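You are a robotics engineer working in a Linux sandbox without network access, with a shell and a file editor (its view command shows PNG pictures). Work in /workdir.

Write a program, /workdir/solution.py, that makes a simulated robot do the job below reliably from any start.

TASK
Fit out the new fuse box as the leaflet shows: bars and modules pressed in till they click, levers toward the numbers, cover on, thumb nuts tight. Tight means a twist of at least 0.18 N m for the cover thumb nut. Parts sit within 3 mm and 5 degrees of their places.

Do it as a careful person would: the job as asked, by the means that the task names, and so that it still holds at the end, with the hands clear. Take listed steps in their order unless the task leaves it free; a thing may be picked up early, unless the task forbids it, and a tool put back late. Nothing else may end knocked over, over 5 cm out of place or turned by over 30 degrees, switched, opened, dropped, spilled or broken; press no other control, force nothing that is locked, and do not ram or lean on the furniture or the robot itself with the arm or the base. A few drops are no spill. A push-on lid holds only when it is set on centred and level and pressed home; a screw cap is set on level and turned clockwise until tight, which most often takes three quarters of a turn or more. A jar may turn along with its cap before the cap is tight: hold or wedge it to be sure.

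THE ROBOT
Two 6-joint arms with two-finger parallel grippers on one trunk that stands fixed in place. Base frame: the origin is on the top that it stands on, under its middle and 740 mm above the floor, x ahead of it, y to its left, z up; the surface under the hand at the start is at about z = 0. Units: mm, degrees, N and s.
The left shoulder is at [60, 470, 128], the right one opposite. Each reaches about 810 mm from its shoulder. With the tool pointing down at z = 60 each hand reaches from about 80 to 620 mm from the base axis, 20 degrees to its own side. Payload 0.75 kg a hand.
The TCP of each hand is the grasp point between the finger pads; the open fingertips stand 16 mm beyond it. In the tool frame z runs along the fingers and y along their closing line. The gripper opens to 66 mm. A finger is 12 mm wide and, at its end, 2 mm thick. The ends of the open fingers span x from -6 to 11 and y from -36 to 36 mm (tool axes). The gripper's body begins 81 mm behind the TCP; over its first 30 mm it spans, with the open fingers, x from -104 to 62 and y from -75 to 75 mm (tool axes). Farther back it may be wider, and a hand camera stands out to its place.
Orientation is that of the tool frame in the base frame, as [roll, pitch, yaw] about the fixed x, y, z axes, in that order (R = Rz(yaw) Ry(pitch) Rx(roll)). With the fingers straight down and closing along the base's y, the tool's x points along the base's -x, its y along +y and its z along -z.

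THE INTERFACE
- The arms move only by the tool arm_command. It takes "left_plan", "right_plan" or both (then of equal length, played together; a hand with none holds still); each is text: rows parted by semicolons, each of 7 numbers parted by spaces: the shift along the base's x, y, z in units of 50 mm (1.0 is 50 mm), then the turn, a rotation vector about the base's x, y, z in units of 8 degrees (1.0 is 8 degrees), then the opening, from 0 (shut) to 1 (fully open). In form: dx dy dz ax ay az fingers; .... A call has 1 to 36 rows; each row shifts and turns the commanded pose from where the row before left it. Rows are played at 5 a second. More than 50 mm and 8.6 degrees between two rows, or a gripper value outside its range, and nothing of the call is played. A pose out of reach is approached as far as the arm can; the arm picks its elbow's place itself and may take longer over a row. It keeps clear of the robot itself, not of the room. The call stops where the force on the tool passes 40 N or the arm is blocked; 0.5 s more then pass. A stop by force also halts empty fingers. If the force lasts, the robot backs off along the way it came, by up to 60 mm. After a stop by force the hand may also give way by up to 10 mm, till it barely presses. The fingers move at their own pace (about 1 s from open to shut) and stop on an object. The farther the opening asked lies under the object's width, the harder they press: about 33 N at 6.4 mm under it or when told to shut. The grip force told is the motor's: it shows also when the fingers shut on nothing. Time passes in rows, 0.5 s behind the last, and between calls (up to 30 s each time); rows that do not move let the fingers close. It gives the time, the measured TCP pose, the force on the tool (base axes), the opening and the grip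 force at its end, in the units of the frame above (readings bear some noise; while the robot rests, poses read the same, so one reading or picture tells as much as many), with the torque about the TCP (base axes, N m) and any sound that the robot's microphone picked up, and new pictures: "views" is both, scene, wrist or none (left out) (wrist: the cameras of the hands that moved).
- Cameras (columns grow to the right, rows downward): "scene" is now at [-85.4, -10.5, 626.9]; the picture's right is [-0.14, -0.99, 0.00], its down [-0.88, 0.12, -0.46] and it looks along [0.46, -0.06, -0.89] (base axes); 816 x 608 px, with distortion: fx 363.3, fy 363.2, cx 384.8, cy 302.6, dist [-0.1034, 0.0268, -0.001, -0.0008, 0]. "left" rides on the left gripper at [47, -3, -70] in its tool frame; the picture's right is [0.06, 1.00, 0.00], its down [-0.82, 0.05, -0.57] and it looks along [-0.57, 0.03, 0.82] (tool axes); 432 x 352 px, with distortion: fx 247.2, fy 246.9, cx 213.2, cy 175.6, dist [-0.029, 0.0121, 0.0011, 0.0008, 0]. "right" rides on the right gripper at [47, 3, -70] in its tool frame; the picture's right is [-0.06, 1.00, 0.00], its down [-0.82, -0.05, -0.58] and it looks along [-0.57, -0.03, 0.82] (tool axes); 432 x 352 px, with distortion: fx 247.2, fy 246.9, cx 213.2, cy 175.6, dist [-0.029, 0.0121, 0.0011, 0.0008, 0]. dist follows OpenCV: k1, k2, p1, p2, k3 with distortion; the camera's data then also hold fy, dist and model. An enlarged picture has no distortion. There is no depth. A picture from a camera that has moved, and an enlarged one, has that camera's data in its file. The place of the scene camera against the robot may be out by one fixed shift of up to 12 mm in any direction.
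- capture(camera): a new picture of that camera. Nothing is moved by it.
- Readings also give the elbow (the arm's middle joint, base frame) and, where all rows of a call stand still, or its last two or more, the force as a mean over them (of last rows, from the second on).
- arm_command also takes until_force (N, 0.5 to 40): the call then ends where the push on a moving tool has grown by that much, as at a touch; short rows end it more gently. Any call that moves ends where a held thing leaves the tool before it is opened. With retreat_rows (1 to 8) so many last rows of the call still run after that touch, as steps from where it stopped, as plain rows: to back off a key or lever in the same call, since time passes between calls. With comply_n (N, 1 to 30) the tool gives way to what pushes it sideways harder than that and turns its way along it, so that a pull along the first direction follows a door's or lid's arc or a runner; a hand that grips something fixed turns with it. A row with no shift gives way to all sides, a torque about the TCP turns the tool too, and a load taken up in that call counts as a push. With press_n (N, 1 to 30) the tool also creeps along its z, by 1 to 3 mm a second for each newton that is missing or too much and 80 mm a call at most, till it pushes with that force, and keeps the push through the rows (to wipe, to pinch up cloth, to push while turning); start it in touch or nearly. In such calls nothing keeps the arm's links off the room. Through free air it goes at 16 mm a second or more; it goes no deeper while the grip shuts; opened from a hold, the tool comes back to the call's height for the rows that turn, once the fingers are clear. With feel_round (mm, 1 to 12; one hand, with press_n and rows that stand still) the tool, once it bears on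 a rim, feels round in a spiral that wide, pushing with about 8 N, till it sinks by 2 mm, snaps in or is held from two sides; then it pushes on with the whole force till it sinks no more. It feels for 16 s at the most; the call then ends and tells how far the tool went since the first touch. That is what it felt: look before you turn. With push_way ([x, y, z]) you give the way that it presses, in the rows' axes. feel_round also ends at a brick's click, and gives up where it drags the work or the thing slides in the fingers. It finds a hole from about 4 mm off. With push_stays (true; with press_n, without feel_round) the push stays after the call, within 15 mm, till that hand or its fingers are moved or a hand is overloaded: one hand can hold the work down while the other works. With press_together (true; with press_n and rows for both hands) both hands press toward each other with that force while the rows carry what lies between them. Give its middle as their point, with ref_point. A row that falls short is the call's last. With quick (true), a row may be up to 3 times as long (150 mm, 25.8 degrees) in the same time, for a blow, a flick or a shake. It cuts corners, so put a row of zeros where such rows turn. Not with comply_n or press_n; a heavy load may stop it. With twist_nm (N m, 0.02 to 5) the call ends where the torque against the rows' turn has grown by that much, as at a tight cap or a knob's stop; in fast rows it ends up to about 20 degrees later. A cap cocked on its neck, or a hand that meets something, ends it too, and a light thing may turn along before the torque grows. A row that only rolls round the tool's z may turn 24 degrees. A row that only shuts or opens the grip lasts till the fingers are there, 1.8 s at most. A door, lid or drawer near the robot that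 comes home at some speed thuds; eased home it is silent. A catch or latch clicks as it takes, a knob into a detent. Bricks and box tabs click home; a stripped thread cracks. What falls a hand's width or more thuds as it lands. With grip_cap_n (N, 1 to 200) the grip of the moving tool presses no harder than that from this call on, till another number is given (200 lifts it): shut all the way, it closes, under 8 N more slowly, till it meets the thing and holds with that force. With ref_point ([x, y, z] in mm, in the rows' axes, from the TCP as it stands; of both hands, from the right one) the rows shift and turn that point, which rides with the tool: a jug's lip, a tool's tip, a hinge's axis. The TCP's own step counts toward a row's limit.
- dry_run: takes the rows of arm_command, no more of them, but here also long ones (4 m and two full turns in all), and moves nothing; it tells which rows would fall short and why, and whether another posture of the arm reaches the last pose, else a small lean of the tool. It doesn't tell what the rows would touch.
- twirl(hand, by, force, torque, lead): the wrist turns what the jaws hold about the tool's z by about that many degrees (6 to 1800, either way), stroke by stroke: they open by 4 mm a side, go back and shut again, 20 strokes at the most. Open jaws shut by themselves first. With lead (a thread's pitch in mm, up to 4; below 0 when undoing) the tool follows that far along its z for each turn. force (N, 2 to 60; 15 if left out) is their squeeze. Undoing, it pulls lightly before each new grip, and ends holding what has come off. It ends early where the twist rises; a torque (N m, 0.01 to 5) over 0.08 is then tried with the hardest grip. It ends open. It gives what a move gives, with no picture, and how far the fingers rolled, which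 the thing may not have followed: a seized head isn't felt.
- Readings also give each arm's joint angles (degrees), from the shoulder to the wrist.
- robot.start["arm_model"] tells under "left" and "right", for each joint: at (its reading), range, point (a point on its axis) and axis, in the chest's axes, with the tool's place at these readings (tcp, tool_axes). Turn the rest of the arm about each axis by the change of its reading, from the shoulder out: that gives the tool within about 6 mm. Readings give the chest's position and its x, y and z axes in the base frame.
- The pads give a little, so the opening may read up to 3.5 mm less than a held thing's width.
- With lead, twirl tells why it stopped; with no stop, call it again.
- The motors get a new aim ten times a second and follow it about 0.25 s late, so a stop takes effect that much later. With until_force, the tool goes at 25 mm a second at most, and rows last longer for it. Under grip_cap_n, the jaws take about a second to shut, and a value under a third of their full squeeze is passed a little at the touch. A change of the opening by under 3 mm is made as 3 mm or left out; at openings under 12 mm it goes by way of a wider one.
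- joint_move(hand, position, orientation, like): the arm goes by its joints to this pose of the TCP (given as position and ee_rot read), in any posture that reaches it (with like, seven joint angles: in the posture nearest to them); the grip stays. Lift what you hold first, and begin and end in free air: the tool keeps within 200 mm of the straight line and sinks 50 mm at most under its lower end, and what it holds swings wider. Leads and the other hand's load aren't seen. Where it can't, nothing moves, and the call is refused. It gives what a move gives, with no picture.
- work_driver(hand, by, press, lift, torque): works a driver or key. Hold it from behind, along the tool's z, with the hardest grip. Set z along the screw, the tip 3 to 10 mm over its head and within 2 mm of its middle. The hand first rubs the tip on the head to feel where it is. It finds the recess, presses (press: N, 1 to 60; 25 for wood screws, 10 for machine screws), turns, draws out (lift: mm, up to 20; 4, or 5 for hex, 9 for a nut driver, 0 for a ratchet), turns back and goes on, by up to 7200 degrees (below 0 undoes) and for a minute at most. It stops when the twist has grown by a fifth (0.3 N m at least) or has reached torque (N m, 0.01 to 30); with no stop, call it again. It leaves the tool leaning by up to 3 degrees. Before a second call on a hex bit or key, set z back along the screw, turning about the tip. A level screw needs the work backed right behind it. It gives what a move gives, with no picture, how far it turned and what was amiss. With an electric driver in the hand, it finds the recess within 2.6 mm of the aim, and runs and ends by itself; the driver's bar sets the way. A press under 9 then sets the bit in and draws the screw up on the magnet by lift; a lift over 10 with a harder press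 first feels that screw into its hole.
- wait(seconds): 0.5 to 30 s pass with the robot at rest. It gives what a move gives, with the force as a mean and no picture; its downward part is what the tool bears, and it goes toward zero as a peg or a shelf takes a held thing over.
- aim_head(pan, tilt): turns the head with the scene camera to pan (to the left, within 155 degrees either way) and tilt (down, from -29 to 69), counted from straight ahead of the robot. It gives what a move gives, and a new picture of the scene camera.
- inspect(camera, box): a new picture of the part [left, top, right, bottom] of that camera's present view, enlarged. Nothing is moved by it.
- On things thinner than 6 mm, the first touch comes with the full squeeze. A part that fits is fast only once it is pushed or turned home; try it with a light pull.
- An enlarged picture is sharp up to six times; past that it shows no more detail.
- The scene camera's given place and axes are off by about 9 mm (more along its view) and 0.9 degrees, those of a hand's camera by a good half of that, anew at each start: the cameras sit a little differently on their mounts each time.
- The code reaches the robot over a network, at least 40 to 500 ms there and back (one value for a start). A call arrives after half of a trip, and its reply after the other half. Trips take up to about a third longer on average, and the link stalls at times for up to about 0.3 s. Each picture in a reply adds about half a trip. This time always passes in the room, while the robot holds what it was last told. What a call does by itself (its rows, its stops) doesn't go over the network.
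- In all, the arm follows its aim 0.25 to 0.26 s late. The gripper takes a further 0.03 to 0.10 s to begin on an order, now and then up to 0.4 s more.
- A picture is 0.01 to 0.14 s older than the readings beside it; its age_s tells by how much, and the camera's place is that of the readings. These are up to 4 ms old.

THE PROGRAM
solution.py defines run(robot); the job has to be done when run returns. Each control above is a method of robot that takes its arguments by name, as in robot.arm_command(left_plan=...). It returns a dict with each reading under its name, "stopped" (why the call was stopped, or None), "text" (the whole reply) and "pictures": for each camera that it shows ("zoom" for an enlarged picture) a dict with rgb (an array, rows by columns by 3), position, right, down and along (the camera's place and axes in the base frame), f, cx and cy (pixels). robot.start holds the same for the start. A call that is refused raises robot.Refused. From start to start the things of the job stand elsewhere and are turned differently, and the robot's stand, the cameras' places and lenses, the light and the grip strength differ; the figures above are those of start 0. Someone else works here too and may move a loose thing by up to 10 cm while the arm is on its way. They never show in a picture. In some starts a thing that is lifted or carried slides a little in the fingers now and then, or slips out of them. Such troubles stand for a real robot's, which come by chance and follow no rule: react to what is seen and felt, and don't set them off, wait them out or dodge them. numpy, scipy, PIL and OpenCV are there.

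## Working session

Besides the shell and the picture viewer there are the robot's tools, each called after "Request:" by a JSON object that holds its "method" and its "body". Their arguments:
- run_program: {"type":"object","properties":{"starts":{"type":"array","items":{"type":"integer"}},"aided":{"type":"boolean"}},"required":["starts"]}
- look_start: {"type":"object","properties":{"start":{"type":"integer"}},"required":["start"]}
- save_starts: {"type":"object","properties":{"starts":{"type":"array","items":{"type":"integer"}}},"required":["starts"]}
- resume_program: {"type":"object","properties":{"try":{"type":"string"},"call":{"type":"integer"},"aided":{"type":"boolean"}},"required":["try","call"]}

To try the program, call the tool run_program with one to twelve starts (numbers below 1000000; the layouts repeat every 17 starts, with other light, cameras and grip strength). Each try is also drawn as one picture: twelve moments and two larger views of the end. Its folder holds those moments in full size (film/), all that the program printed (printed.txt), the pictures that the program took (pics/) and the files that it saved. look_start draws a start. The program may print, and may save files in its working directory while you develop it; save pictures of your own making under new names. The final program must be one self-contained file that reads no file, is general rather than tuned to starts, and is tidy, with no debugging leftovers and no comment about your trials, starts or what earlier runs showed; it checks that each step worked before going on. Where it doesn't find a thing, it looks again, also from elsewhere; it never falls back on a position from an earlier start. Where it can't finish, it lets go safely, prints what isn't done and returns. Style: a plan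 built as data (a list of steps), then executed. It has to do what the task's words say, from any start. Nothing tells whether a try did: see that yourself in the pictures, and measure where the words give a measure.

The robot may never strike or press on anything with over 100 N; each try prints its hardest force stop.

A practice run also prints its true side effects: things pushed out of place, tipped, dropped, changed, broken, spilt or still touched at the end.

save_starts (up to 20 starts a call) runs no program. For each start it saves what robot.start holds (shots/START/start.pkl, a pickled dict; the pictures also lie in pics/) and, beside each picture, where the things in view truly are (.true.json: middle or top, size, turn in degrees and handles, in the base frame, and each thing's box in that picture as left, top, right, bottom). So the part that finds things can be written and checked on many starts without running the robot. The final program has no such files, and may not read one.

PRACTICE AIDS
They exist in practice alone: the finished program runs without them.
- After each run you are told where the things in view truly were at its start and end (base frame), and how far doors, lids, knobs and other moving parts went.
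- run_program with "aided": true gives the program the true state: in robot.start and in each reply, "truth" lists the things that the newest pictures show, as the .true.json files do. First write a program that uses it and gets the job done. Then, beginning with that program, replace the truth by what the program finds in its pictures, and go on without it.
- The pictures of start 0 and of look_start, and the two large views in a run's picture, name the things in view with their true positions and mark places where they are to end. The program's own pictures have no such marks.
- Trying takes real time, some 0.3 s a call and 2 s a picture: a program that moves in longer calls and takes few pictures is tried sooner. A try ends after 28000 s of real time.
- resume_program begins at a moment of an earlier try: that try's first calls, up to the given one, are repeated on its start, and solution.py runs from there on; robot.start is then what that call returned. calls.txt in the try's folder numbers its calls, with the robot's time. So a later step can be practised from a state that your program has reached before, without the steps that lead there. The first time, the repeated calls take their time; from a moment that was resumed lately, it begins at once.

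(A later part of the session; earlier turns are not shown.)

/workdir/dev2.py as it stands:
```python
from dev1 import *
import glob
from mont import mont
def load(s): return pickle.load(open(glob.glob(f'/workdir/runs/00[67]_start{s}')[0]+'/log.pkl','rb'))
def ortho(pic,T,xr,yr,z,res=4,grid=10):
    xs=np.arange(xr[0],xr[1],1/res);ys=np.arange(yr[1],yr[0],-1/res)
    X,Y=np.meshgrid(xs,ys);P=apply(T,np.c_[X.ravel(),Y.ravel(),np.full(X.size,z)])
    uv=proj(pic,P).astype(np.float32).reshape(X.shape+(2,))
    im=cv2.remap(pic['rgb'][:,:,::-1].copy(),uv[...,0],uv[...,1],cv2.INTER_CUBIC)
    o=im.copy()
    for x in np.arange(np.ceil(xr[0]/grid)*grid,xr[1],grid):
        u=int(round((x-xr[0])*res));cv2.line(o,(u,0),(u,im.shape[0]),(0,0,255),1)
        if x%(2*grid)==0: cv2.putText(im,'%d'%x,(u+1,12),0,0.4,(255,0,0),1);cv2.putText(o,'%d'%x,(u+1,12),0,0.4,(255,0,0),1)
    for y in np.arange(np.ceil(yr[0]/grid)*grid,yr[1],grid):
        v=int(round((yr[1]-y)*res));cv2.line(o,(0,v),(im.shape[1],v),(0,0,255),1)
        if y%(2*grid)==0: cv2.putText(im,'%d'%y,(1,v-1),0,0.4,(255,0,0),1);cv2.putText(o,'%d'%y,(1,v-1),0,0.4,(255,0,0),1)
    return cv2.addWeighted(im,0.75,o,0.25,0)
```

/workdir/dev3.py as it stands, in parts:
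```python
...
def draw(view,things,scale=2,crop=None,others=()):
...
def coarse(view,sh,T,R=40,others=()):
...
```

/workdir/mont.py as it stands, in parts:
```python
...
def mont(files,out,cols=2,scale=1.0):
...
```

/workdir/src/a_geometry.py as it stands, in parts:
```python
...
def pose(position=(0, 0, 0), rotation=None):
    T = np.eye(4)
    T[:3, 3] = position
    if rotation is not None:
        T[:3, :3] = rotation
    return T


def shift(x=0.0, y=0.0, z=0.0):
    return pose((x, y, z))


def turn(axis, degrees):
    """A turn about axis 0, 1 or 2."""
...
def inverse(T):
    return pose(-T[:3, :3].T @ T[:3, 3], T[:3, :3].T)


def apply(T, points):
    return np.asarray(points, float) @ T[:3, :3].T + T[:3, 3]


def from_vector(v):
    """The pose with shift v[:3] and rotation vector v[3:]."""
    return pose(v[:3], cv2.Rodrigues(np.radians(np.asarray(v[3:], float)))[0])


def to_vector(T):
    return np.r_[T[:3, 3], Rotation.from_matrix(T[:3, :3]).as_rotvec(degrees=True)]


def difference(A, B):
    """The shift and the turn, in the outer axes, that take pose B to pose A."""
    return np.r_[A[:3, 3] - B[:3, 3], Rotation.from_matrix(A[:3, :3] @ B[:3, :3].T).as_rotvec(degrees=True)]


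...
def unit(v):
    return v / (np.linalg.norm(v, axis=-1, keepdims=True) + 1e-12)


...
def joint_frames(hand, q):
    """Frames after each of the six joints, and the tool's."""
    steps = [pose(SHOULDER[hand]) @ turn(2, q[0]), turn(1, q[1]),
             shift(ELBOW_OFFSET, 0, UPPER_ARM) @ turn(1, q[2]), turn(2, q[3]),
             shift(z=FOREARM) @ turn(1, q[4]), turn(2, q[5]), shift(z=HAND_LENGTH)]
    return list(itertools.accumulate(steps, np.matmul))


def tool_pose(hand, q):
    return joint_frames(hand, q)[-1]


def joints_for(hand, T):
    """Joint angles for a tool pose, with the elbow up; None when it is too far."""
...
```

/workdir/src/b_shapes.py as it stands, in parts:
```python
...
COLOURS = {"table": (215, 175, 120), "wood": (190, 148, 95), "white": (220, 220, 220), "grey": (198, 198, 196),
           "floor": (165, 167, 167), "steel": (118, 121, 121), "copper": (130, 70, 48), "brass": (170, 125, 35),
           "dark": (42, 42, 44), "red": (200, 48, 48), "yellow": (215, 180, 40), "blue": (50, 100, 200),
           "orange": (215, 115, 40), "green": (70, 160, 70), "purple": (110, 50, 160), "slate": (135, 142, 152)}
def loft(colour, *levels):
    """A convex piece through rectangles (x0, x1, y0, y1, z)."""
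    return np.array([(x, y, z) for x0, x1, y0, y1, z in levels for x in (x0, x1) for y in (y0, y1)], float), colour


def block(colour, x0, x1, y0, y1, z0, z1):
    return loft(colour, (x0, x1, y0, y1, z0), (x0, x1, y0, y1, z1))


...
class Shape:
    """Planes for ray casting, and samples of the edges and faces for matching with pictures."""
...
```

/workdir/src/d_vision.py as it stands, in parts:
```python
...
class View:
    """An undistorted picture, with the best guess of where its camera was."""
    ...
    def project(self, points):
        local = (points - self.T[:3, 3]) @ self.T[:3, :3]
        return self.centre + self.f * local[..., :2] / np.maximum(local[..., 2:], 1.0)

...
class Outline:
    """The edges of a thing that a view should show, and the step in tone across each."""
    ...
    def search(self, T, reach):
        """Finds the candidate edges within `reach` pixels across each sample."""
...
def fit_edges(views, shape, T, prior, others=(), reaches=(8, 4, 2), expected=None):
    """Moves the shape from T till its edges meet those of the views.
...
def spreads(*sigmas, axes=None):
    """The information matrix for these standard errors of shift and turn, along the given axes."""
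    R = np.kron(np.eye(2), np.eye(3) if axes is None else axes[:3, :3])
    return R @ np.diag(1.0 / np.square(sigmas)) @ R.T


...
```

```bash
cd /workdir; cat > t7.py <<'EOF'
from dev3 import *
np.set_printoptions(suppress=True,linewidth=200,precision=2)
rows=pickle.load(open('calib.pkl','rb'))
def torques(h,q):
    Fr=joint_frames(h,q)
    # masses: upper arm, forearm, wrist+hand
    pts=[(apply(Fr[1],[20,0,200]),0.8,1),(apply(Fr[2],[0,0,110]),0.32,2),(apply(Fr[3],[0,0,250]),0.41,3),(apply(Fr[4],[0,0,40]),0.12,4),(apply(Fr[6],[-10,0,-100]),0.6,5)]
    axes=[2,1,1,2,1,2];tau=np.zeros(6)
    for j in range(6):
        for p,m,l in pts:
            if l>=j: tau[j]+=np.cross((p-Fr[j][:3,3])/1000,[0,0,-9.81*m])@Fr[j][:3,axes[j]]
    return tau
import sys
for s in (27,30,31):
  for h in HANDS:
    R=[r for r in rows if r['s']==s and r['h']==h]
    M=np.mean([to_vector(r['mount']) for r in R],0);M=from_vector(M)
    for i,r in enumerate(R):
        r['Q']=joints_for(h,r['cam']@inverse(M));r['tau']=torques(h,r['Q']);r['qc']=joints_for(h,r['cmd'])
        r['true']=r['B']@shift(z=-4.4)@inverse(r['T'])@r['cam']
        r['dir']=np.tanh((r['Q']-R[i-1]['Q'])/0.3) if i else np.zeros(6)
    def model(x,r,use):
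        dq=x[:6]+use[0]*x[12:18]*r['tau']+use[1]*x[18:24]*np.tanh(r['tau']/0.05)+use[2]*x[24:30]*r['dir']+use[3]*x[30:36]*(r['Q']-np.array([0,30,60,0,90,0]))/50
        return from_vector(use[4]*x[36:42])@tool_pose(h,r['Q']+dq)@M@from_vector(x[6:12])
    for use in ((0,0,0,0,0),(1,0,0,0,0),(1,0,1,0,0),(1,1,1,0,0),(1,1,1,1,1)):
        def res(x):
            out=[]
            for r in R:
                c=model(x,r,use);t=r['true']
                out.append(difference(c@inverse(M),t@inverse(M))*[1,1,1,2,2,2])
            return np.r_[np.ravel(out),x*0.2]
        x=least_squares(res,np.zeros(42),loss='soft_l1').x
        e=res(x)[:-42].reshape(-1,6)/[1,1,1,2,2,2]
        print(s,h,use,'rms',np.sqrt((e**2).mean(0)),'off',x[:6],'mount',x[6:12])
        if use[0]: print('      flex',x[12:18],'sgn',x[18:24],'dir',x[24:30], *(('gain',x[30:36],'base',x[36:]) if use[3] else ()))
EOF
time python3 t7.py
```

```text
27 left (0, 0, 0, 0, 0) rms [0.72 1.12 0.84 0.3  0.38 0.16] off [-0.62 -0.39  0.66 -0.29 -1.8   0.46] mount [ 1.54  2.86  4.3  -0.2   0.41 -0.62]
27 left (1, 0, 0, 0, 0) rms [0.69 1.08 0.53 0.3  0.37 0.17] off [-0.61 -1.45  1.76 -0.31 -1.77  0.45] mount [ 1.5   2.36  5.2  -0.26  0.43 -0.58]
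      flex [-0.    0.12 -0.32  0.86  1.   -0.11] sgn [0. 0. 0. 0. 0. 0.] dir [0. 0. 0. 0. 0. 0.]
27 left (1, 0, 1, 0, 0) rms [0.69 1.06 0.53 0.3  0.36 0.17] off [-0.62 -1.44  1.69 -0.3  -1.79  0.45] mount [ 1.5   2.36  5.19 -0.25  0.43 -0.58]
      flex [ 0.    0.12 -0.3   0.75  1.32 -0.08] sgn [ 0. -0.  0.  0.  0. -0.] dir [ 0.01  0.01  0.02 -0.02  0.07  0.01]
27 left (1, 1, 1, 0, 0) rms [0.63 0.94 0.54 0.33 0.38 0.17] off [-0.61 -0.72  0.89 -0.31 -1.76  0.44] mount [ 1.45  2.45  5.4  -0.33  0.4  -0.57]
      flex [-0.    0.12 -0.32 -0.12 -1.01  0.04] sgn [ 0.   -0.72  0.89  0.18  0.3  -0.07] dir [ 0.    0.01  0.02 -0.01  0.06  0.01]
27 left (1, 1, 1, 1, 1) rms [0.42 0.46 0.32 0.27 0.23 0.14] off [-1.02  0.5  -1.13 -0.71 -1.69  1.38] mount [ 2.13  2.97  4.78 -0.2   0.21 -0.18]
      flex [ 0.   -0.18  0.63 -0.51 -0.9   0.02] sgn [-0.    0.5  -1.13  0.02  0.05 -0.06] dir [ 0.01 -0.    0.01  0.05  0.02  0.02] gain [-0.35  1.07  0.2  -0.42  0.35 -0.  ] base [-0.45 -1.81 -3.04  0.55 -0.25  1.35]
27 right (0, 0, 0, 0, 0) rms [2.89 0.94 0.96 0.19 0.22 0.16] off [-0.61 -1.5   1.56  3.69 -2.35  3.17] mount [-0.16  0.11  3.45  0.36 -1.49  2.79]
27 right (1, 0, 0, 0, 0) rms [2.89 0.77 0.44 0.2  0.21 0.13] off [-0.61 -2.58  2.22  3.65 -2.12  3.17] mount [-0.17 -1.18  5.34  0.22 -1.48  2.82]
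      flex [ 0.    0.14 -0.24  1.83  0.18  1.38] sgn [0. 0. 0. 0. 0. 0.] dir [0. 0. 0. 0. 0. 0.]
27 right (1, 0, 1, 0, 0) rms [2.88 0.76 0.42 0.2  0.21 0.13] off [-0.61 -2.53  2.26  3.64 -2.1   3.17] mount [-0.17 -1.23  5.43  0.21 -1.49  2.81]
      flex [-0.    0.13 -0.26  1.84  0.36  1.33] sgn [-0. -0. -0. -0.  0.  0.] dir [ 0.01  0.03  0.02  0.03  0.04 -0.01]
27 right (1, 1, 1, 0, 0) rms [2.9  0.75 0.41 0.2  0.21 0.12] off [-0.6  -1.25  1.28  3.64 -2.17  3.17] mount [-0.16 -1.04  5.17  0.21 -1.49  2.79]
      flex [ 0.    0.13 -0.34  1.31  0.79  0.01] sgn [-0.   -1.25  1.28  0.08 -0.06  0.41] dir [ 0.01  0.03  0.02  0.03  0.04 -0.  ]
27 right (1, 1, 1, 1, 1) rms [2.81 0.3  0.28 0.18 0.18 0.12] off [-0.72 -0.71  1.    3.39 -1.61  2.94] mount [-0.35 -0.21  4.67  0.25 -1.5   2.81]
      flex [-0.    0.08 -0.54 -0.13  1.66  0.01] sgn [ 0.   -0.71  1.    0.04  0.04  0.46] dir [ 0.    0.02  0.01 -0.02  0.03  0.01] gain [ 0.32  0.07  0.24 -0.06  0.52  0.  ] base [ 0.17 -1.34 -0.18  0.11  0.23 -0.56]
30 left (0, 0, 0, 0, 0) rms [1.01 0.54 0.56 0.21 0.42 0.1 ] off [-1.55 -0.06 -0.2   2.82 -1.08  0.02] mount [ 0.3   2.33  1.69  0.46 -0.45 -0.61]
30 left (1, 0, 0, 0, 0) rms [1.01 0.55 0.55 0.2  0.41 0.1 ] off [-1.56 -0.17  0.19  2.82 -1.06  0.01] mount [ 0.3   2.25  1.85  0.46 -0.45 -0.61]
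      flex [ 0.    0.01 -0.12  0.08  0.39  0.5 ] sgn [0. 0. 0. 0. 0. 0.] dir [0. 0. 0. 0. 0. 0.]
30 left (1, 0, 1, 0, 0) rms [0.89 0.59 0.54 0.2  0.41 0.12] off [-1.56 -0.15 -0.03  2.82 -1.05  0.03] mount [ 0.36  2.22  1.92  0.46 -0.44 -0.63]
      flex [-0.    0.01 -0.06  0.12  0.34  0.51] sgn [ 0. -0.  0. -0. -0.  0.] dir [-0.05  0.02  0.01 -0.01  0.01  0.01]
30 left (1, 1, 1, 0, 0) rms [0.89 0.56 0.54 0.2  0.41 0.12] off [-1.56 -0.09 -0.15  2.83 -1.02  0.05] mount [ 0.38  2.21  1.93  0.47 -0.42 -0.63]
      flex [ 0.    0.01  0.01  0.51 -0.53  0.05] sgn [ 0.   -0.09 -0.15 -0.08  0.13  0.12] dir [-0.05  0.02  0.01 -0.01  0.01  0.  ]
30 left (1, 1, 1, 1, 1) rms [0.56 0.32 0.46 0.14 0.31 0.08] off [-1.83 -0.96  0.64  2.85 -1.1   0.75] mount [ 0.85  1.92  2.45  0.54 -0.54 -0.32]
      flex [ 0.    0.17 -0.39  2.07  1.98  0.09] sgn [ 0.   -0.96  0.64 -0.15 -0.12  0.1 ] dir [-0.02  0.02  0.    0.   -0.    0.02] gain [-0.1  -0.39  0.13  0.33  0.06  0.01] base [-0.65 -3.05 -2.32  0.59  0.35  1.16]
30 right (0, 0, 0, 0, 0) rms [0.69 0.56 0.73 0.33 0.26 0.15] off [ 0.8   0.84 -0.79 -3.51  1.53 -3.72] mount [-3.09 -7.69 -1.71 -0.24  0.71 -0.36]
30 right (1, 0, 0, 0, 0) rms [0.69 0.57 0.69 0.33 0.26 0.14] off [ 0.79  0.93 -1.95 -3.5   1.48 -3.72] mount [-3.09 -7.53 -1.94 -0.24  0.71 -0.36]
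      flex [ 0.   -0.01  0.35 -0.16 -0.57  0.08] sgn [0. 0. 0. 0. 0. 0.] dir [0. 0. 0. 0. 0. 0.]
30 right (1, 0, 1, 0, 0) rms [0.69 0.56 0.68 0.34 0.26 0.15] off [ 0.79  0.93 -1.98 -3.5   1.48 -3.72] mount [-3.09 -7.5  -1.99 -0.25  0.71 -0.36]
      flex [-0.   -0.01  0.36 -0.2  -0.55  0.16] sgn [-0.  0.  0. -0.  0. -0.] dir [-0.01  0.01  0.02 -0.01  0.02 -0.02]
30 right (1, 1, 1, 0, 0) rms [0.6  0.58 0.67 0.33 0.29 0.15] off [ 0.79  0.47 -0.99 -3.49  1.49 -3.73] mount [-3.13 -7.56 -1.93 -0.23  0.7  -0.35]
      flex [ 0.   -0.01  0.35  1.01 -0.44 -0.  ] sgn [-0.    0.47 -0.99 -0.15 -0.01  0.03] dir [-0.01  0.01  0.02  0.    0.02 -0.02]
30 right (1, 1, 1, 1, 1) rms [0.56 0.45 0.35 0.26 0.29 0.18] off [ 0.04 -1.1   0.57 -2.75  2.05 -3.59] mount [-2.9  -8.88 -0.28 -0.19  0.72 -0.34]
      flex [-0.    0.39 -0.45 -0.18  2.47 -0.04] sgn [-0.   -1.1   0.57 -0.06 -0.18  0.09] dir [-0.   -0.01  0.01  0.03  0.01 -0.01] gain [ 0.01 -1.29  0.09 -1.11  0.02 -0.04] base [-0.15  2.13 -1.57  0.27 -0.9   0.92]
31 left (0, 0, 0, 0, 0) rms [0.81 0.56 0.41 0.18 0.26 0.11] off [-0.38 -0.36  0.37  0.19 -0.96 -3.09] mount [-5.55  1.85  3.01 -0.07  0.16  0.73]
31 left (1, 0, 0, 0, 0) rms [0.79 0.57 0.33 0.19 0.25 0.11] off [-0.37 -0.56  1.72  0.19 -1.02 -3.09] mount [-5.56  2.08  2.7  -0.06  0.17  0.74]
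      flex [ 0.    0.03 -0.37 -0.16  0.04  0.19] sgn [0. 0. 0. 0. 0. 0.] dir [0. 0. 0. 0. 0. 0.]
31 left (1, 0, 1, 0, 0) rms [0.79 0.57 0.32 0.19 0.25 0.11] off [-0.38 -0.58  1.77  0.19 -1.02 -3.09] mount [-5.55  2.09  2.7  -0.06  0.17  0.73]
      flex [-0.    0.03 -0.39 -0.2   0.01  0.11] sgn [-0.  0. -0. -0. -0. -0.] dir [-0.01 -0.01 -0.02 -0.02 -0.01  0.01]
31 left (1, 1, 1, 0, 0) rms [0.75 0.53 0.33 0.2  0.26 0.11] off [-0.38 -0.28  0.93  0.21 -0.97 -3.09] mount [-5.55  2.13  2.9  -0.12  0.17  0.74]
      flex [ 0.    0.03 -0.42 -0.53 -1.75 -0.01] sgn [ 0.   -0.28  0.93  0.08  0.25  0.01] dir [-0.01 -0.01 -0.02 -0.01 -0.02  0.02]
31 left (1, 1, 1, 1, 1) rms [0.46 0.34 0.29 0.18 0.25 0.08] off [ 0.11 -1.39  1.56  0.15 -1.11 -2.52] mount [-5.2   1.32  3.7  -0.    0.06  0.99]
      flex [-0.    0.27 -0.66  0.4   1.44  0.07] sgn [ 0.   -1.39  1.56 -0.08 -0.13 -0.  ] dir [-0.01  0.01  0.    0.02 -0.02 -0.  ] gain [ 0.27 -1.23 -0.37  0.   -0.22  0.02] base [-0.47 -4.53 -1.05  0.17 -0.    0.78]
31 right (0, 0, 0, 0, 0) rms [0.66 4.59 1.   0.44 0.25 0.08] off [-0.58  0.07  0.19  0.53  0.82  0.64] mount [ 1.54 -2.94 -6.13 -0.24  0.21 -0.63]
31 right (1, 0, 0, 0, 0) rms [0.65 4.61 0.73 0.42 0.22 0.07] off [-0.59 -0.79  0.4   0.53  0.9   0.65] mount [ 1.55 -3.31 -5.57 -0.25  0.22 -0.61]
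      flex [ 0.    0.12 -0.08  0.42  0.57 -0.18] sgn [0. 0. 0. 0. 0. 0.] dir [0. 0. 0. 0. 0. 0.]
31 right (1, 0, 1, 0, 0) rms [0.64 4.59 0.72 0.42 0.22 0.07] off [-0.58 -0.71 -0.03  0.53  0.91  0.66] mount [ 1.57 -3.35 -5.51 -0.26  0.22 -0.62]
      flex [ 0.    0.11  0.04  0.52  0.46 -0.2 ] sgn [-0.  0. -0.  0.  0. -0.] dir [ 0.01  0.04  0.02  0.03 -0.    0.02]
31 right (1, 1, 1, 0, 0) rms [0.62 4.56 0.73 0.42 0.2  0.07] off [-0.58 -0.36  0.02  0.52  0.91  0.65] mount [ 1.55 -3.39 -5.54 -0.23  0.2  -0.62]
      flex [-0.    0.11  0.02  0.74  1.49  0.01] sgn [ 0.   -0.36  0.02 -0.05 -0.16 -0.05] dir [ 0.    0.04  0.02  0.02 -0.    0.02]
31 right (1, 1, 1, 1, 1) rms [0.6  4.39 0.38 0.41 0.21 0.09] off [-1.64 -1.48  1.4   1.11  0.85  0.8 ] mount [ 1.67 -3.55 -4.87 -0.28  0.19 -0.55]
      flex [ 0.    0.34 -0.51  1.81  0.19  0.  ] sgn [-0.   -1.48  1.4  -0.07  0.04  0.05] dir [-0.    0.02  0.01  0.02 -0.01  0.01] gain [ 0.38 -1.13 -0.23  0.23 -0.38  0.01] base [ 0.3   0.14 -2.74 -0.08 -0.7   0.86]
real	1m30.960s
user	1m30.839s
sys	0m0.052s
```

```bash
cd /workdir
cat > t8.py <<'EOF'
from dev3 import *
ims=[]
for s in (27,30,31):
    L=pickle.load(open(f'runs/008_start{s}/log.pkl','rb'))
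    for h,r,ps in L['fing']:
        print(s,h,r[h+'_gripper_width'])
    F=L['fing']
    ims+=[F[0][2][0]['rgb'][:,:,::-1],F[2][2][0]['rgb'][:,:,::-1],F[7][2][1]['rgb'][:,:,::-1]]
mont(ims,'view/a.png',3,1.2)
EOF
python3 t8.py | tr '\n' ';'
```

```text
27 left 66.0;27 left 46.0;27 left 26.0;27 left 10.0;27 right 66.0;27 right 46.0;27 right 26.0;27 right 10.0;30 left 65.9;30 left 46.0;30 left 26.0;30 left 10.1;30 right 65.9;30 right 46.0;30 right 26.0;30 right 10.1;31 left 66.0;31 left 46.0;31 left 26.0;31 left 10.0;31 right 66.0;31 right 46.0;31 right 26.0;31 right 10.0;
```

View /workdir/view/a.png

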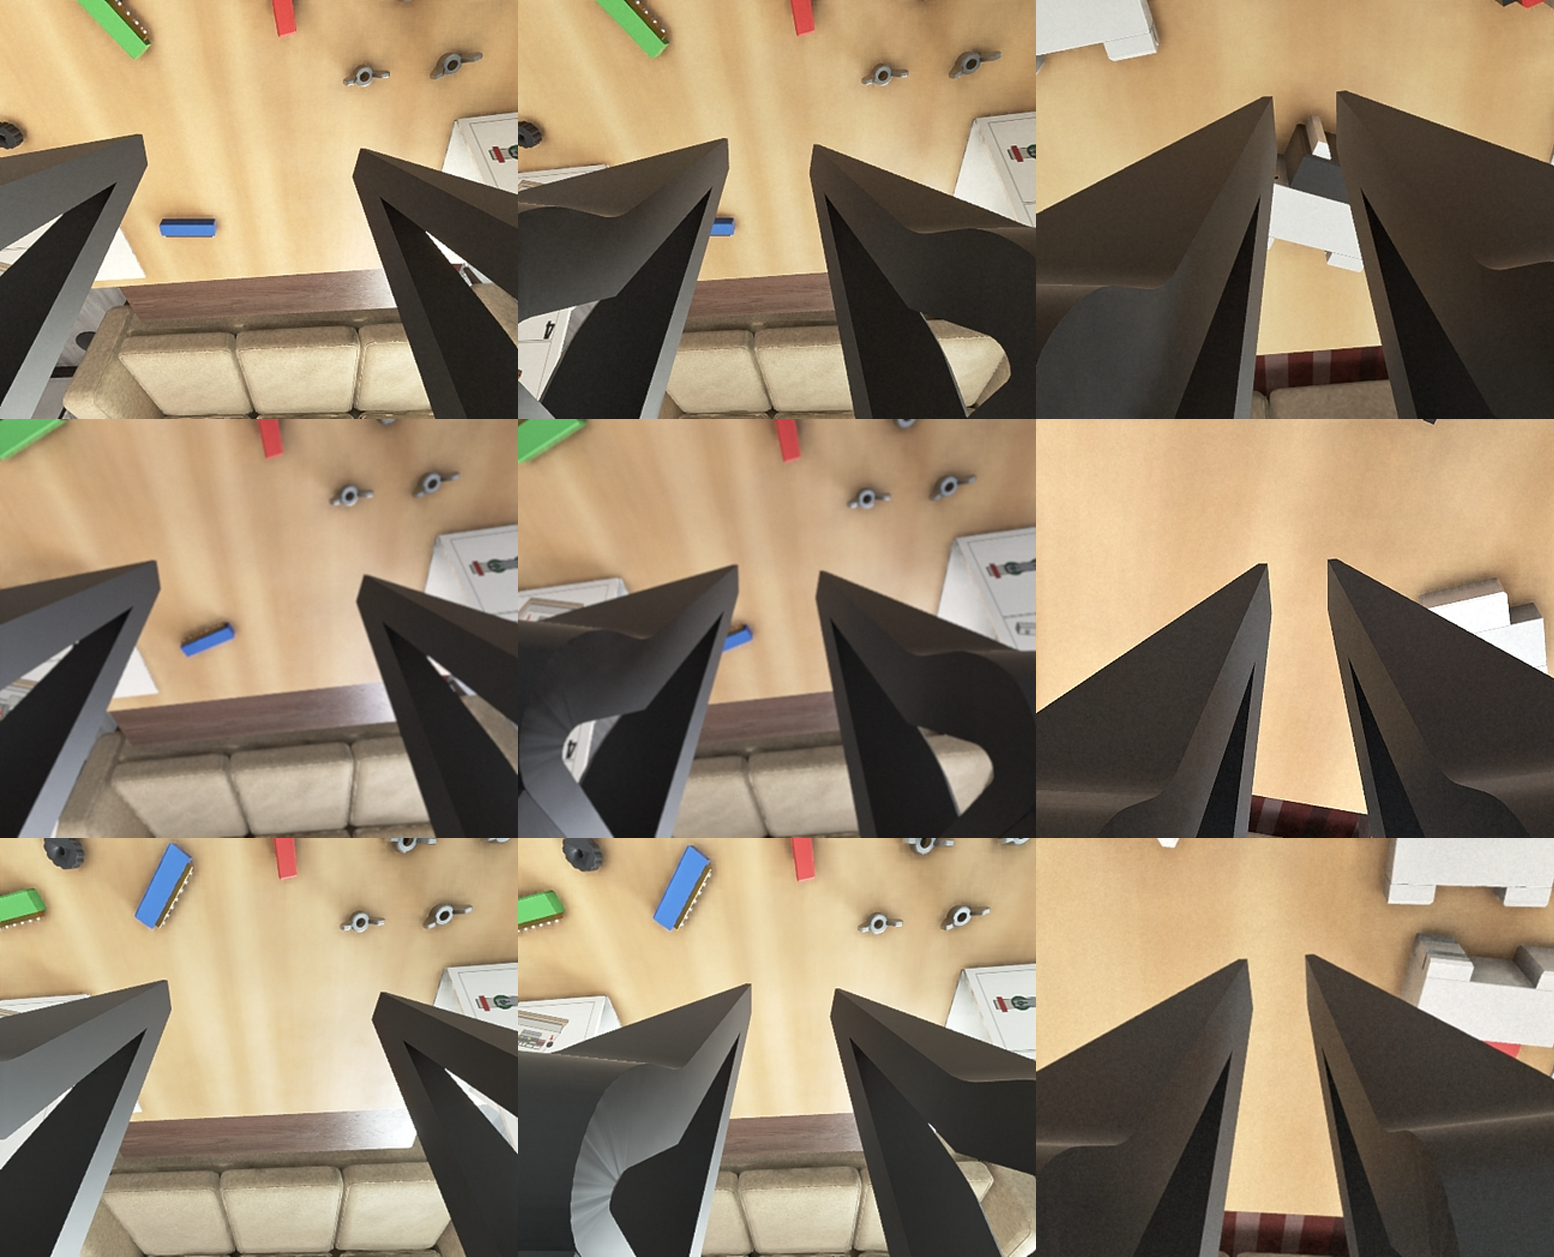

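```bash
cd /workdir; cat >> dev3.py <<'EOF'
np.set_printoptions(suppress=True,linewidth=200,precision=2)
class Gp:
    def __init__(s,p): s.__dict__.update(p)
def genfit(items,P,sig,rounds=(8,6,4,3,2,2),spacing=1.5,quiet=False):
    """items: list of (view, fn(g)->(pieces,T), others, keys used)"""
    P=dict(P);K=[k for k in P if sig.get(k,sig['*'])>0];P0=dict(P);S=np.array([sig.get(k,sig['*']) for k in K]);cache={}
    for reach in rounds:
        L=[];cache={}
        for view,fn,oth in items:
            pcs,T=fn(Gp(P));V0=np.vstack([v for v,_ in pcs]);key=V0.tobytes()
            if key not in cache: cache[key]=Shape(pcs,spacing)
            sh=cache[key];o=Outline(view,sh,T,oth,1500)
            if len(o.index)==0: continue
            o.search(T,reach);src=sh.edge_source[o.index];i=src[:,0].astype(int);j=src[:,1].astype(int);t=src[:,2:3]
            def px(P):
                pcs,T=fn(Gp(P));V=np.vstack([v for v,_ in pcs]);return np.sum((view.project(apply(T,V[i]+t*(V[j]-V[i])))-o.pixels)*o.normals,1)
            b=px(P);J=np.array([(px({**P,k:P[k]+0.01})-b)/0.01 for k in K]).T
            L.append((o,b,J))
        x=np.zeros(len(K));cur=np.array([P[k]-P0[k] for k in K])
        for spread in np.geomspace(reach/1.5,max(reach/4,0.8),5):
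            H=np.diag(1/S**2);g=-(cur+x)/S**2;Q=[]
            for o,b,J in L:
                d=o.offsets-(b+J@x)[:,None];w=o.strengths*np.exp(-0.5*(d/spread)**2);bi=(np.arange(len(d)),w.argmax(1));d=d[bi];w=w[bi];Q.append(w.mean());w=w/spread**2/3
                H+=J.T@(J*w[:,None]);g+=J.T@(w*d)
            x+=np.linalg.solve(H,g)
        for k,v in zip(K,x): P[k]+=v
    sd=np.sqrt(np.diag(np.linalg.inv(H)))
    if not quiet: print(' '.join(f'{k}={P[k]:.2f}({s:.2f})' for k,s in zip(K,sd) if '_' not in k));print('q',np.round(Q,2))
    return P
def pv(g,n): return from_vector([getattr(g,f'{n}_{i}') for i in range(6)])
def addpose(P,sig,n,s):
    for i in range(6): P[f'{n}_{i}']=0.0;sig[f'{n}_{i}']=s[i]
EOF
cat > t8.py <<'EOF'
from dev3 import *
rows=pickle.load(open('calib.pkl','rb'))
cal={}
for s in (27,30,31):
  for h in HANDS:
    R=[r for r in rows if r['s']==s and r['h']==h]
    M=np.median([to_vector(r['mount']) for r in R],0);print(M);M=from_vector(M)
    for r in R: r['Q']=joints_for(h,r['cam']@inverse(M));r['true']=r['B']@shift(z=-4.4)@inverse(r['T'])@r['cam']
    def res(x): return np.r_[np.ravel([difference(tool_pose(h,r['Q']+x[:6])@from_vector(x[6:12]),shift(*x[12:15])@r['true']@inverse(M))*[1,1,1,2,2,2] for r in R]),x*np.r_[[0.3]*9,1,1,1,2,2,0.5]]
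    x=least_squares(res,np.zeros(15),loss='cauchy').x;print(s,h,x);cal[s,h]=(x,from_vector(x[6:12])@M)
pickle.dump(cal,open('cal.pkl','wb'))
EOF
python3 t8.py
cat > t9.py <<'EOF'
from dev3 import *
cal=pickle.load(open('cal.pkl','rb'))
def fing(g,w): return [loft('dark',(g.x0,g.x1,*sorted((s*(w/2+g.i0),s*(w/2+g.o0))),g.z0),(g.X0,g.X1,*sorted((s*(w/2+g.i1),s*(w/2+g.o1))),-25)) for s in(-1,1)]
P=dict(x0=-5,x1=7,i0=0,o0=2,z0=16,X0=-12,X1=16,i1=1,o1=16);sig={'*':3}
items=[]
for s in (27,30,31):
    L=pickle.load(open(f'runs/008_start{s}/log.pkl','rb'))
    for h in HANDS: addpose(P,sig,f'{s}{h}',[.8,.8,1.0,.4,.4,2])
    for h,r,ps in L['fing']:
        for p in ps[:1]:
            v=View(p,cal[s,h][1]);w=r[h+'_gripper_width']
            items.append((v,lambda g,w=w,n=f'{s}{h}':(fing(g,w),pv(g,n)),()))
P=genfit(items,P,sig,rounds=(16,12,10,8,6,4,3,2,2))
for s in (27,30,31):
    for h in HANDS: print(s,h,to_vector(pv(Gp(P),f'{s}{h}')))
mont([draw(v,[(Shape(fn(Gp(P))[0],1),fn(Gp(P))[1])],1.5) for v,fn,_ in items[::5]+items[3:4]],'view/a.png',3)
EOF
python3 t9.py
```

```text
[ 47.21  -2.83 -69.18 -28.08 -26.44  83.56]
27 left [ 0.53  0.48 -0.3  -0.31 -1.78  0.79 -5.38  2.77  2.44 -0.05 -0.19  0.07 11.33  0.28 -3.48]
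[ 47.22   2.41 -70.03 -26.88 -28.53  90.14]
27 right [-0.38 -0.46 -0.06  3.66 -1.94  6.44 -1.76 -2.31  2.66 -0.43  0.24  0.13  0.39  5.93  0.5 ]
[ 47.11  -2.76 -68.9  -28.1  -26.44  83.63]
30 left [-0.67 -0.27  0.2   2.81 -1.09  0.6  -2.33  0.15  0.34  0.65  0.43  0.05  7.54  3.6  -0.14]
[ 47.59   3.04 -70.03 -26.87 -28.55  90.2 ]
30 right [ 0.79  0.64 -0.54 -3.54  1.54 -4.29  6.98 -1.51  3.79 -0.34 -0.27 -0.14 -0.11 -1.2  -0.6 ]
[ 47.12  -2.64 -68.97 -28.08 -26.45  83.59]
31 left [ 0.3  -0.17  0.21  0.23 -1.02 -1.8  -3.69 -4.89  1.99 -0.62 -0.04 -0.12  6.16  1.56 -1.51]
[ 47.22   2.56 -69.95 -26.87 -28.53  90.17]
31 right [-0.47  0.41 -0.19  0.52  0.85  0.11  5.49  2.3  -3.22  0.19 -0.25  0.   -0.05  1.89 -1.01]
x0=-1.57(0.34) x1=8.40(0.33) i0=0.02(0.04) o0=1.47(0.14) z0=13.79(0.21) X0=-14.76(0.34) X1=16.21(0.34) i1=3.59(0.04) o1=18.37(0.08)
q [0.52 0.48 0.46 0.45 0.53 0.5  0.44 0.38 0.48 0.47 0.43 0.42 0.49 0.46 0.43 0.44 0.49 0.47 0.48 0.46 0.49 0.47 0.45 0.45]
27 left [ 0.19  0.26  3.05  0.08 -0.03  0.38]
27 right [-0.07  0.26  2.78  0.07 -0.02 -0.16]
30 left [ 0.04  0.21  3.28 -0.08 -0.07  0.42]
30 right [ 0.1   0.04  4.81  0.03 -0.09  0.11]
31 left [-0.16 -0.02  3.16 -0.21  0.06 -0.15]
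31 right [ 0.05 -0.11  3.13  0.11 -0.04 -0.36]
```

View /workdir/view/a.png

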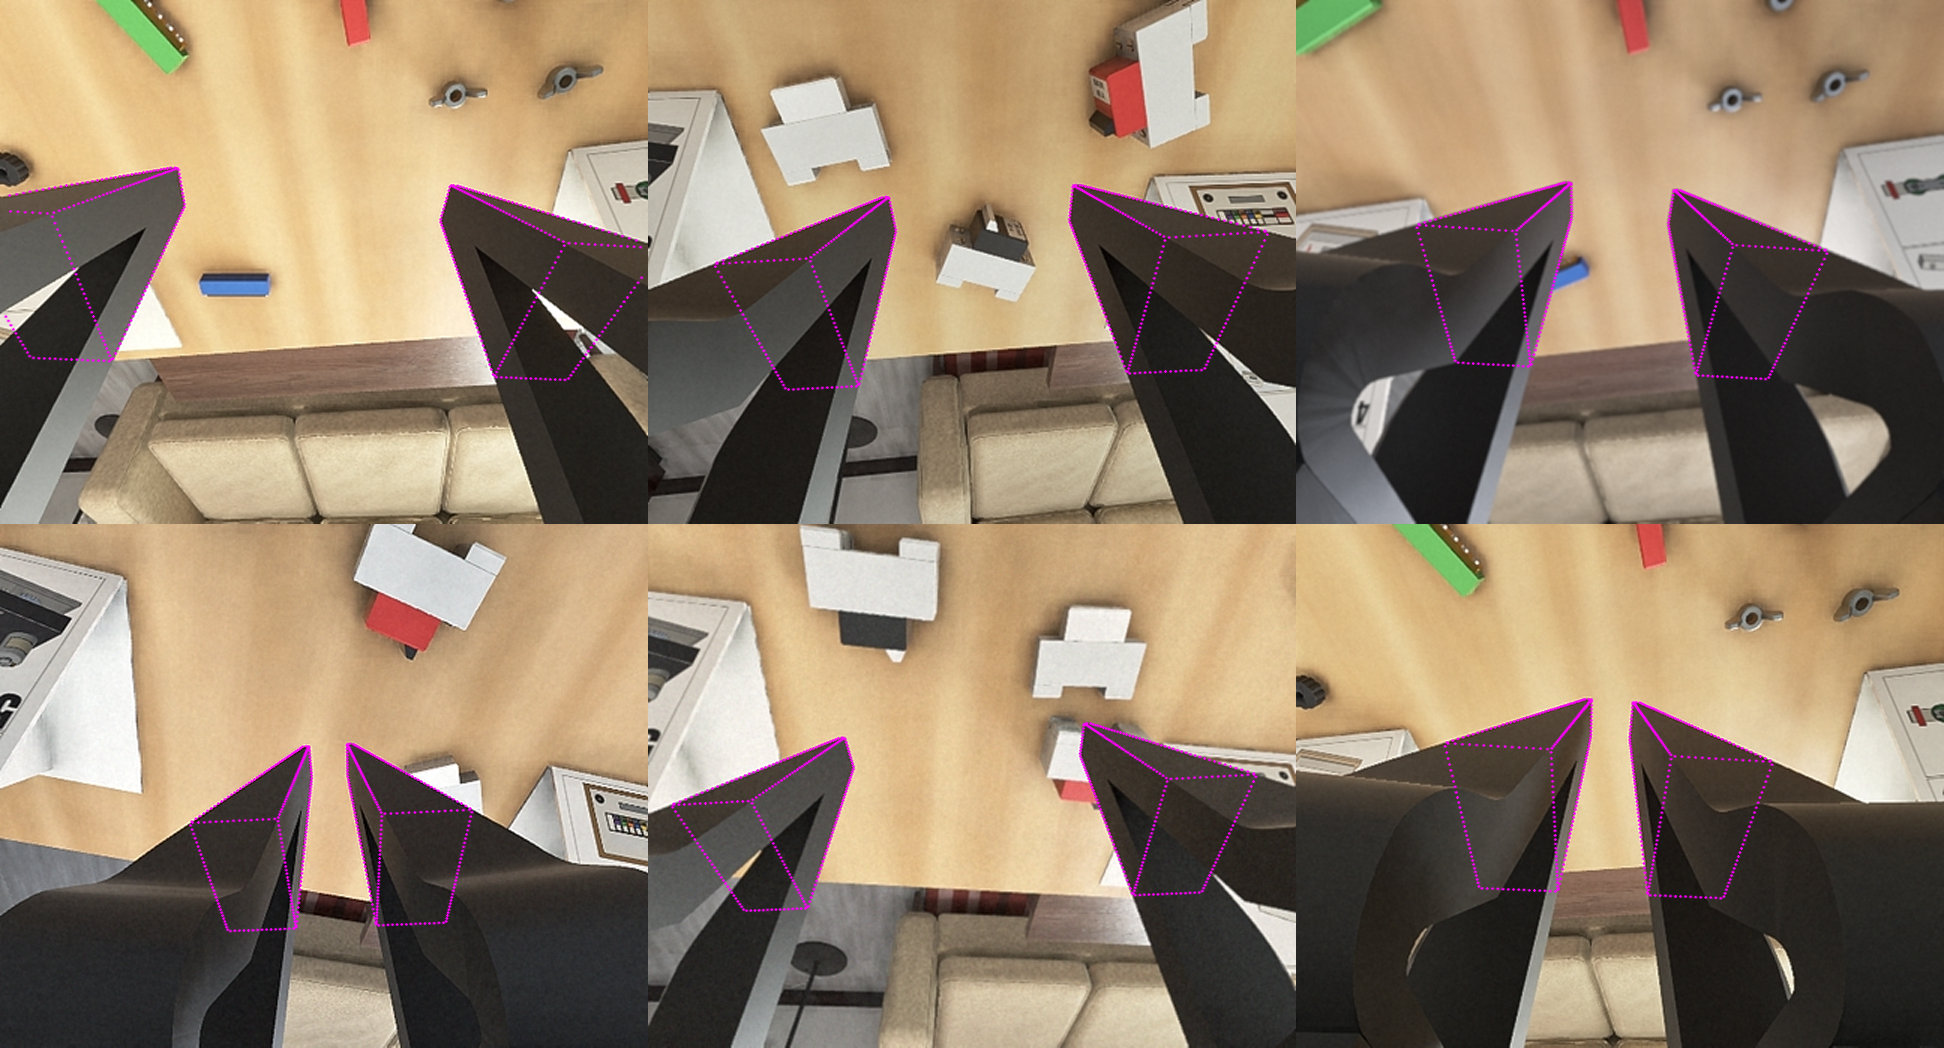

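```bash
cd /workdir
cat > t10.py <<'EOF'
from dev3 import *
ims=[]
def crop(z,t):
    v=View(z);return z['rgb'][:,:,::-1]
import sys
names=sys.argv[1].split(',');n=0
for s in range(17,27):
    for t,z in load(s)['zoom']:
        if any(k in t['name'] for k in names): ims.append(cv2.resize(z['rgb'][:,:,::-1],(544,404),interpolation=cv2.INTER_AREA)); cv2.putText(ims[-1],f"{s} {t['yaw']} {t['tilt']}",(5,20),0,0.6,(0,0,255),2)
mont(ims[int(sys.argv[2]):int(sys.argv[3]):int(sys.argv[4])],'view/a.png',4,0.9)
EOF
python3 t10.py main,leak,blank 0 24 2
```

```text
(no output)
```

View /workdir/view/a.png

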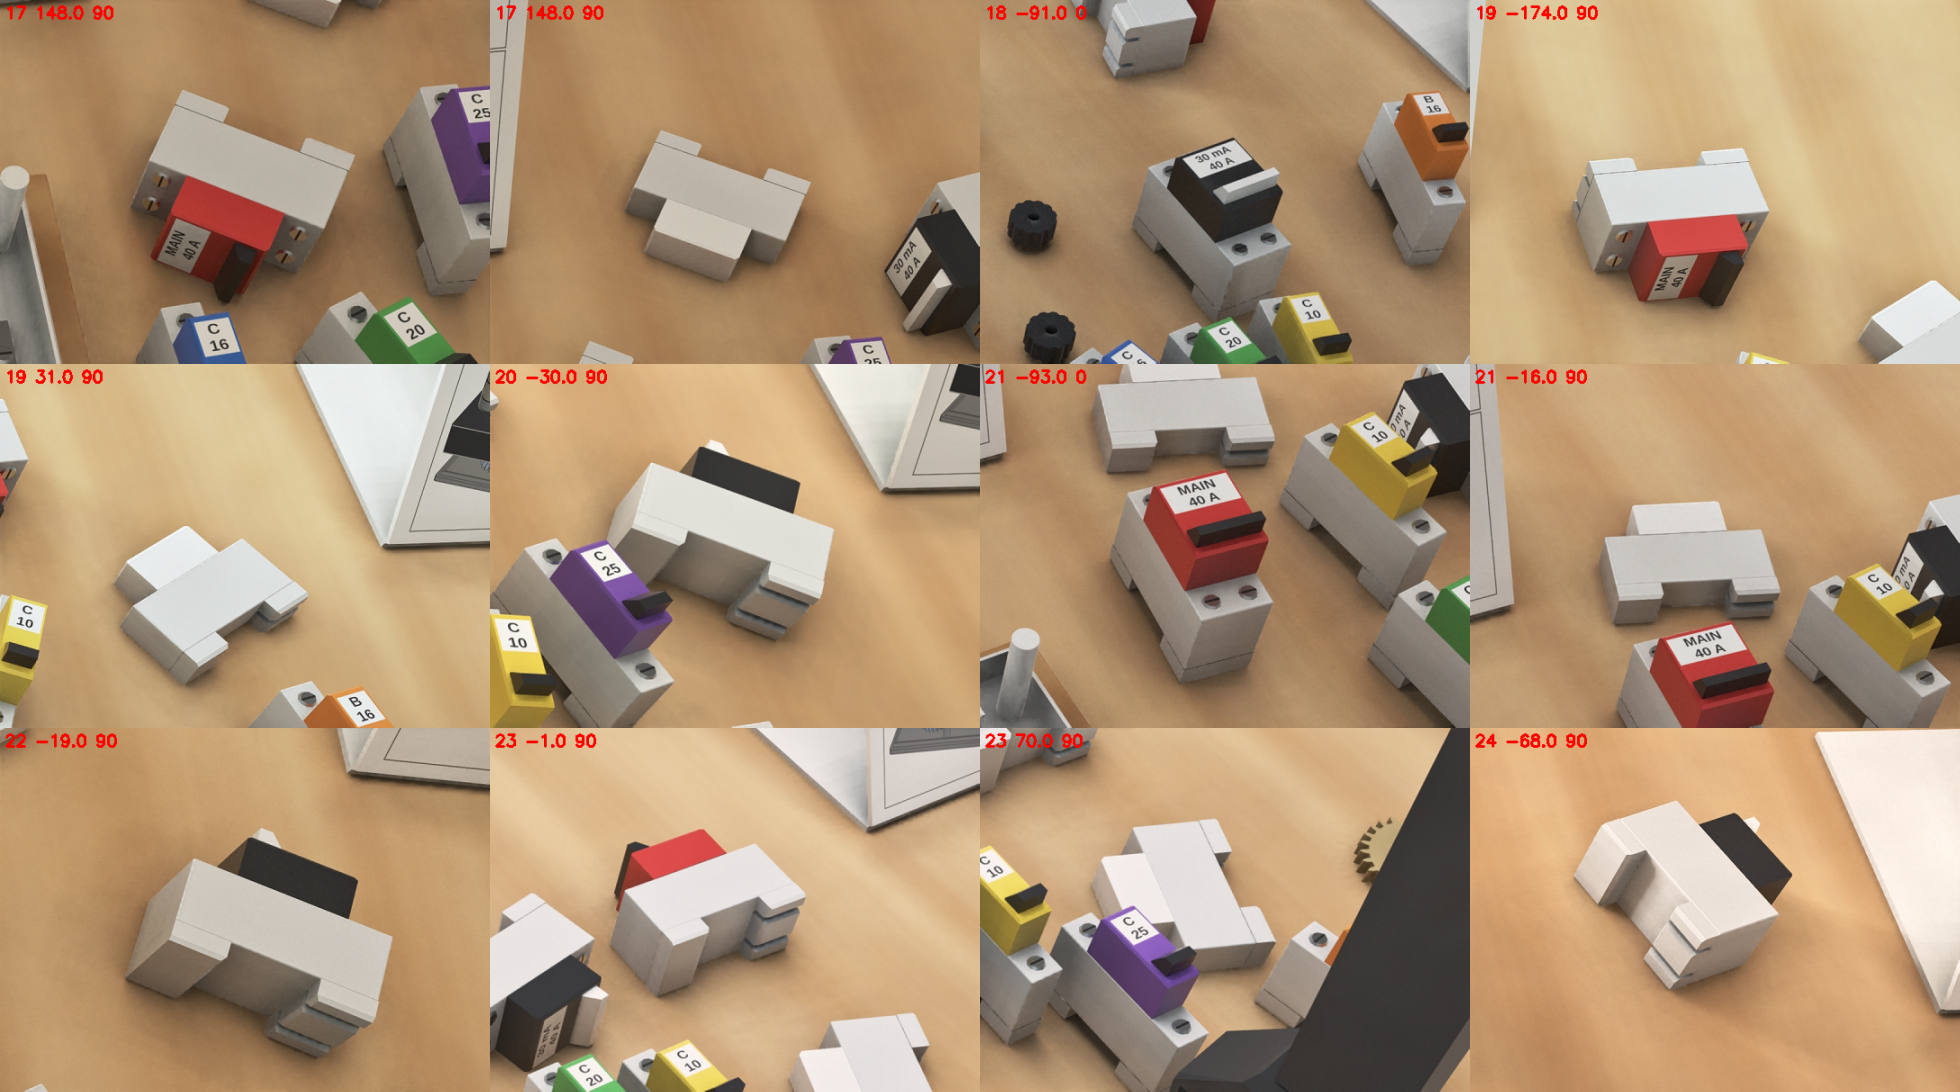

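```bash
cd /workdir; cat > t11.py <<'EOF'
from dev3 import *
def module(g,n,nose,lever):
    w=g.w1 if n==1 else g.w2
    p=[block('grey',-w,w,-g.by,g.by,g.fz,g.bz),block(nose,-w+g.ni,w-g.ni,-g.ny,g.ny,g.bz,g.nz),
       loft('grey',(-w+g.c,w-g.c,-g.by+g.co,-g.gy-g.ci,0),(-w,w,-g.by,-g.gy,g.cz),(-w,w,-g.by,-g.gy,g.fz))]
    cuts=[-w]+[x+d for x in ([0] if n==1 else [-9,9]) for d in(-g.sl,g.sl)]+[w]
    for k,(a,b) in enumerate(zip(cuts[::2],cuts[1::2])):
        ca=g.c if k==0 else g.sc;cb=g.c if k==n else g.sc
        p.append(loft('grey',(a+ca,b-cb,g.gy+g.ci,g.by-g.co,0),(a,b,g.gy,g.by,g.cz),(a,b,g.gy,g.by,g.fz)))
    if lever:
        p+=[loft(lever,(-w+g.li,w-g.li,g.l0,g.l1,g.nz),(-w+g.li,w-g.li,g.l2,g.l3,g.lz)),block('white',-w+g.ti,w-g.ti,g.t0,g.t1,g.nz,g.nz+0.3)]
    return p
P=dict(w1=8.7,w2=17.7,by=40.5,fz=11,bz=44,ni=0.2,ny=22.5,nz=66,c=1.5,co=0.3,ci=2.5,gy=17.8,cz=4,sl=1,sc=1.5,li=2,l0=-17,l1=-6,l2=-16,l3=-12,lz=74,ti=1.5,t0=4,t1=20)
sig={'*':1.5,'by':0}
def kinds(name): return {'main switch':[(2,'red','dark')],'earth leakage switch':[(2,'dark','white')],'blank module':[(1,'white',None)],'circuit breaker':[(1,c,'dark') for c in('yellow','blue','orange','green','purple')]}.get(name)
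SH={}
def sh(k):
    if k not in SH: SH[k]=Shape(module(Gp(P),*k),2)
    return SH[k]
if __name__=='__main__':
  Pb,Ts=pickle.load(open('basefit.pkl','rb'))
  found=[]
  for s,Tb in zip(range(17,27),Ts):
    L=load(s);t=L['zoom'][0][0];B=shift(*t['centre'][:2],-4.4)@turn(2,t['yaw'])
    for t,z in L['zoom']:
        K=kinds(t['name'])
        if not K: continue
        v=View(z);best=[]
        for k in K:
            S=sh(k)
            for a in ((0,) if t['tilt']==0 else (0,90,180,270)):
                for side in ((0,) if t['tilt']==0 else (90,-90)):
                    T=pose(t['centre'])@turn(2,t['yaw']+a)@turn(1,side)@shift(*-S.middle)
                    T=Tb@inverse(B)@T
                    T,sc=coarse(v,S,T,36)
                    f=fit_edges([v],S,T,spreads(5,5,5,2,2,2),reaches=(8,5,3))
                    pts=v.project(apply(f.T,[[0,-2,66]]))[0].astype(int)
                    c=v.rgb[pts[1],pts[0]].astype(float);e=np.array(COLOURS[k[1]],float)
                    best.append((f.quality+(unit(c)@unit(e)*3 if len(K)>1 else 0),f.quality,k,a,side,f.T))
        best.sort(key=lambda b:-b[0]);b=best[0]
        if t['tilt']: print(s,t['name'],t['yaw'],t['tilt'],round(b[1],2),b[2:5],round(best[1][1],2) if len(best)>1 else '')
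        found.append((s,t,z,b[2],b[5],b[1]))
  pickle.dump(found,open('mods.pkl','wb'))
EOF
time python3 t11.py
```

```text
17 main switch 148.0 90 0.45 ((2, 'red', 'dark'), 0, 90) 0.45
17 earth leakage switch 101.0 90 0.53 ((2, 'dark', 'white'), 180, -90) 0.41
17 blank module 148.0 90 0.69 ((1, 'white', None), 0, 90) 0.69
18 main switch -101.0 90 0.41 ((2, 'red', 'dark'), 180, -90) 0.37
18 blank module 5.0 90 0.34 ((1, 'white', None), 180, -90) 0.34
19 main switch -174.0 90 0.46 ((2, 'red', 'dark'), 180, -90) 0.44
19 earth leakage switch -3.0 90 0.39 ((2, 'dark', 'white'), 180, -90) 0.37
19 blank module 31.0 90 0.43 ((1, 'white', None), 180, -90) 0.42
20 main switch 3.0 90 0.4 ((2, 'red', 'dark'), 180, -90) 0.37
20 earth leakage switch -30.0 90 0.35 ((2, 'dark', 'white'), 0, 90) 0.29
20 blank module 23.0 90 0.4 ((1, 'white', None), 180, -90) 0.4
21 earth leakage switch 88.0 90 0.43 ((2, 'dark', 'white'), 180, -90) 0.39
21 blank module -16.0 90 0.43 ((1, 'white', None), 0, 90) 0.41
22 earth leakage switch -19.0 90 0.32 ((2, 'dark', 'white'), 180, -90) 0.3
22 blank module -143.0 90 0.52 ((1, 'white', None), 180, -90) 0.51
23 main switch -1.0 90 0.38 ((2, 'red', 'dark'), 180, -90) 0.34
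23 earth leakage switch -167.0 90 0.43 ((2, 'dark', 'white'), 180, -90) 0.37
23 blank module 70.0 90 0.42 ((1, 'white', None), 180, -90) 0.4
24 main switch 38.0 90 0.39 ((2, 'red', 'dark'), 180, -90) 0.36
24 earth leakage switch -68.0 90 0.36 ((2, 'dark', 'white'), 180, -90) 0.31
24 blank module -7.0 90 0.43 ((1, 'white', None), 180, -90) 0.41
25 main switch -166.0 90 0.41 ((2, 'red', 'dark'), 180, -90) 0.38
25 earth leakage switch 14.0 90 0.36 ((2, 'dark', 'white'), 0, 90) 0.33
25 blank module 66.0 90 0.47 ((1, 'white', None), 0, 90) 0.44
26 main switch 78.0 90 0.49 ((2, 'red', 'dark'), 180, -90) 0.38
26 earth leakage switch -154.0 90 0.45 ((2, 'dark', 'white'), 180, -90) 0.39
26 blank module 105.0 90 0.47 ((1, 'white', None), 180, -90) 0.46
real	0m23.327s
user	0m20.875s
sys	0m2.411s
```

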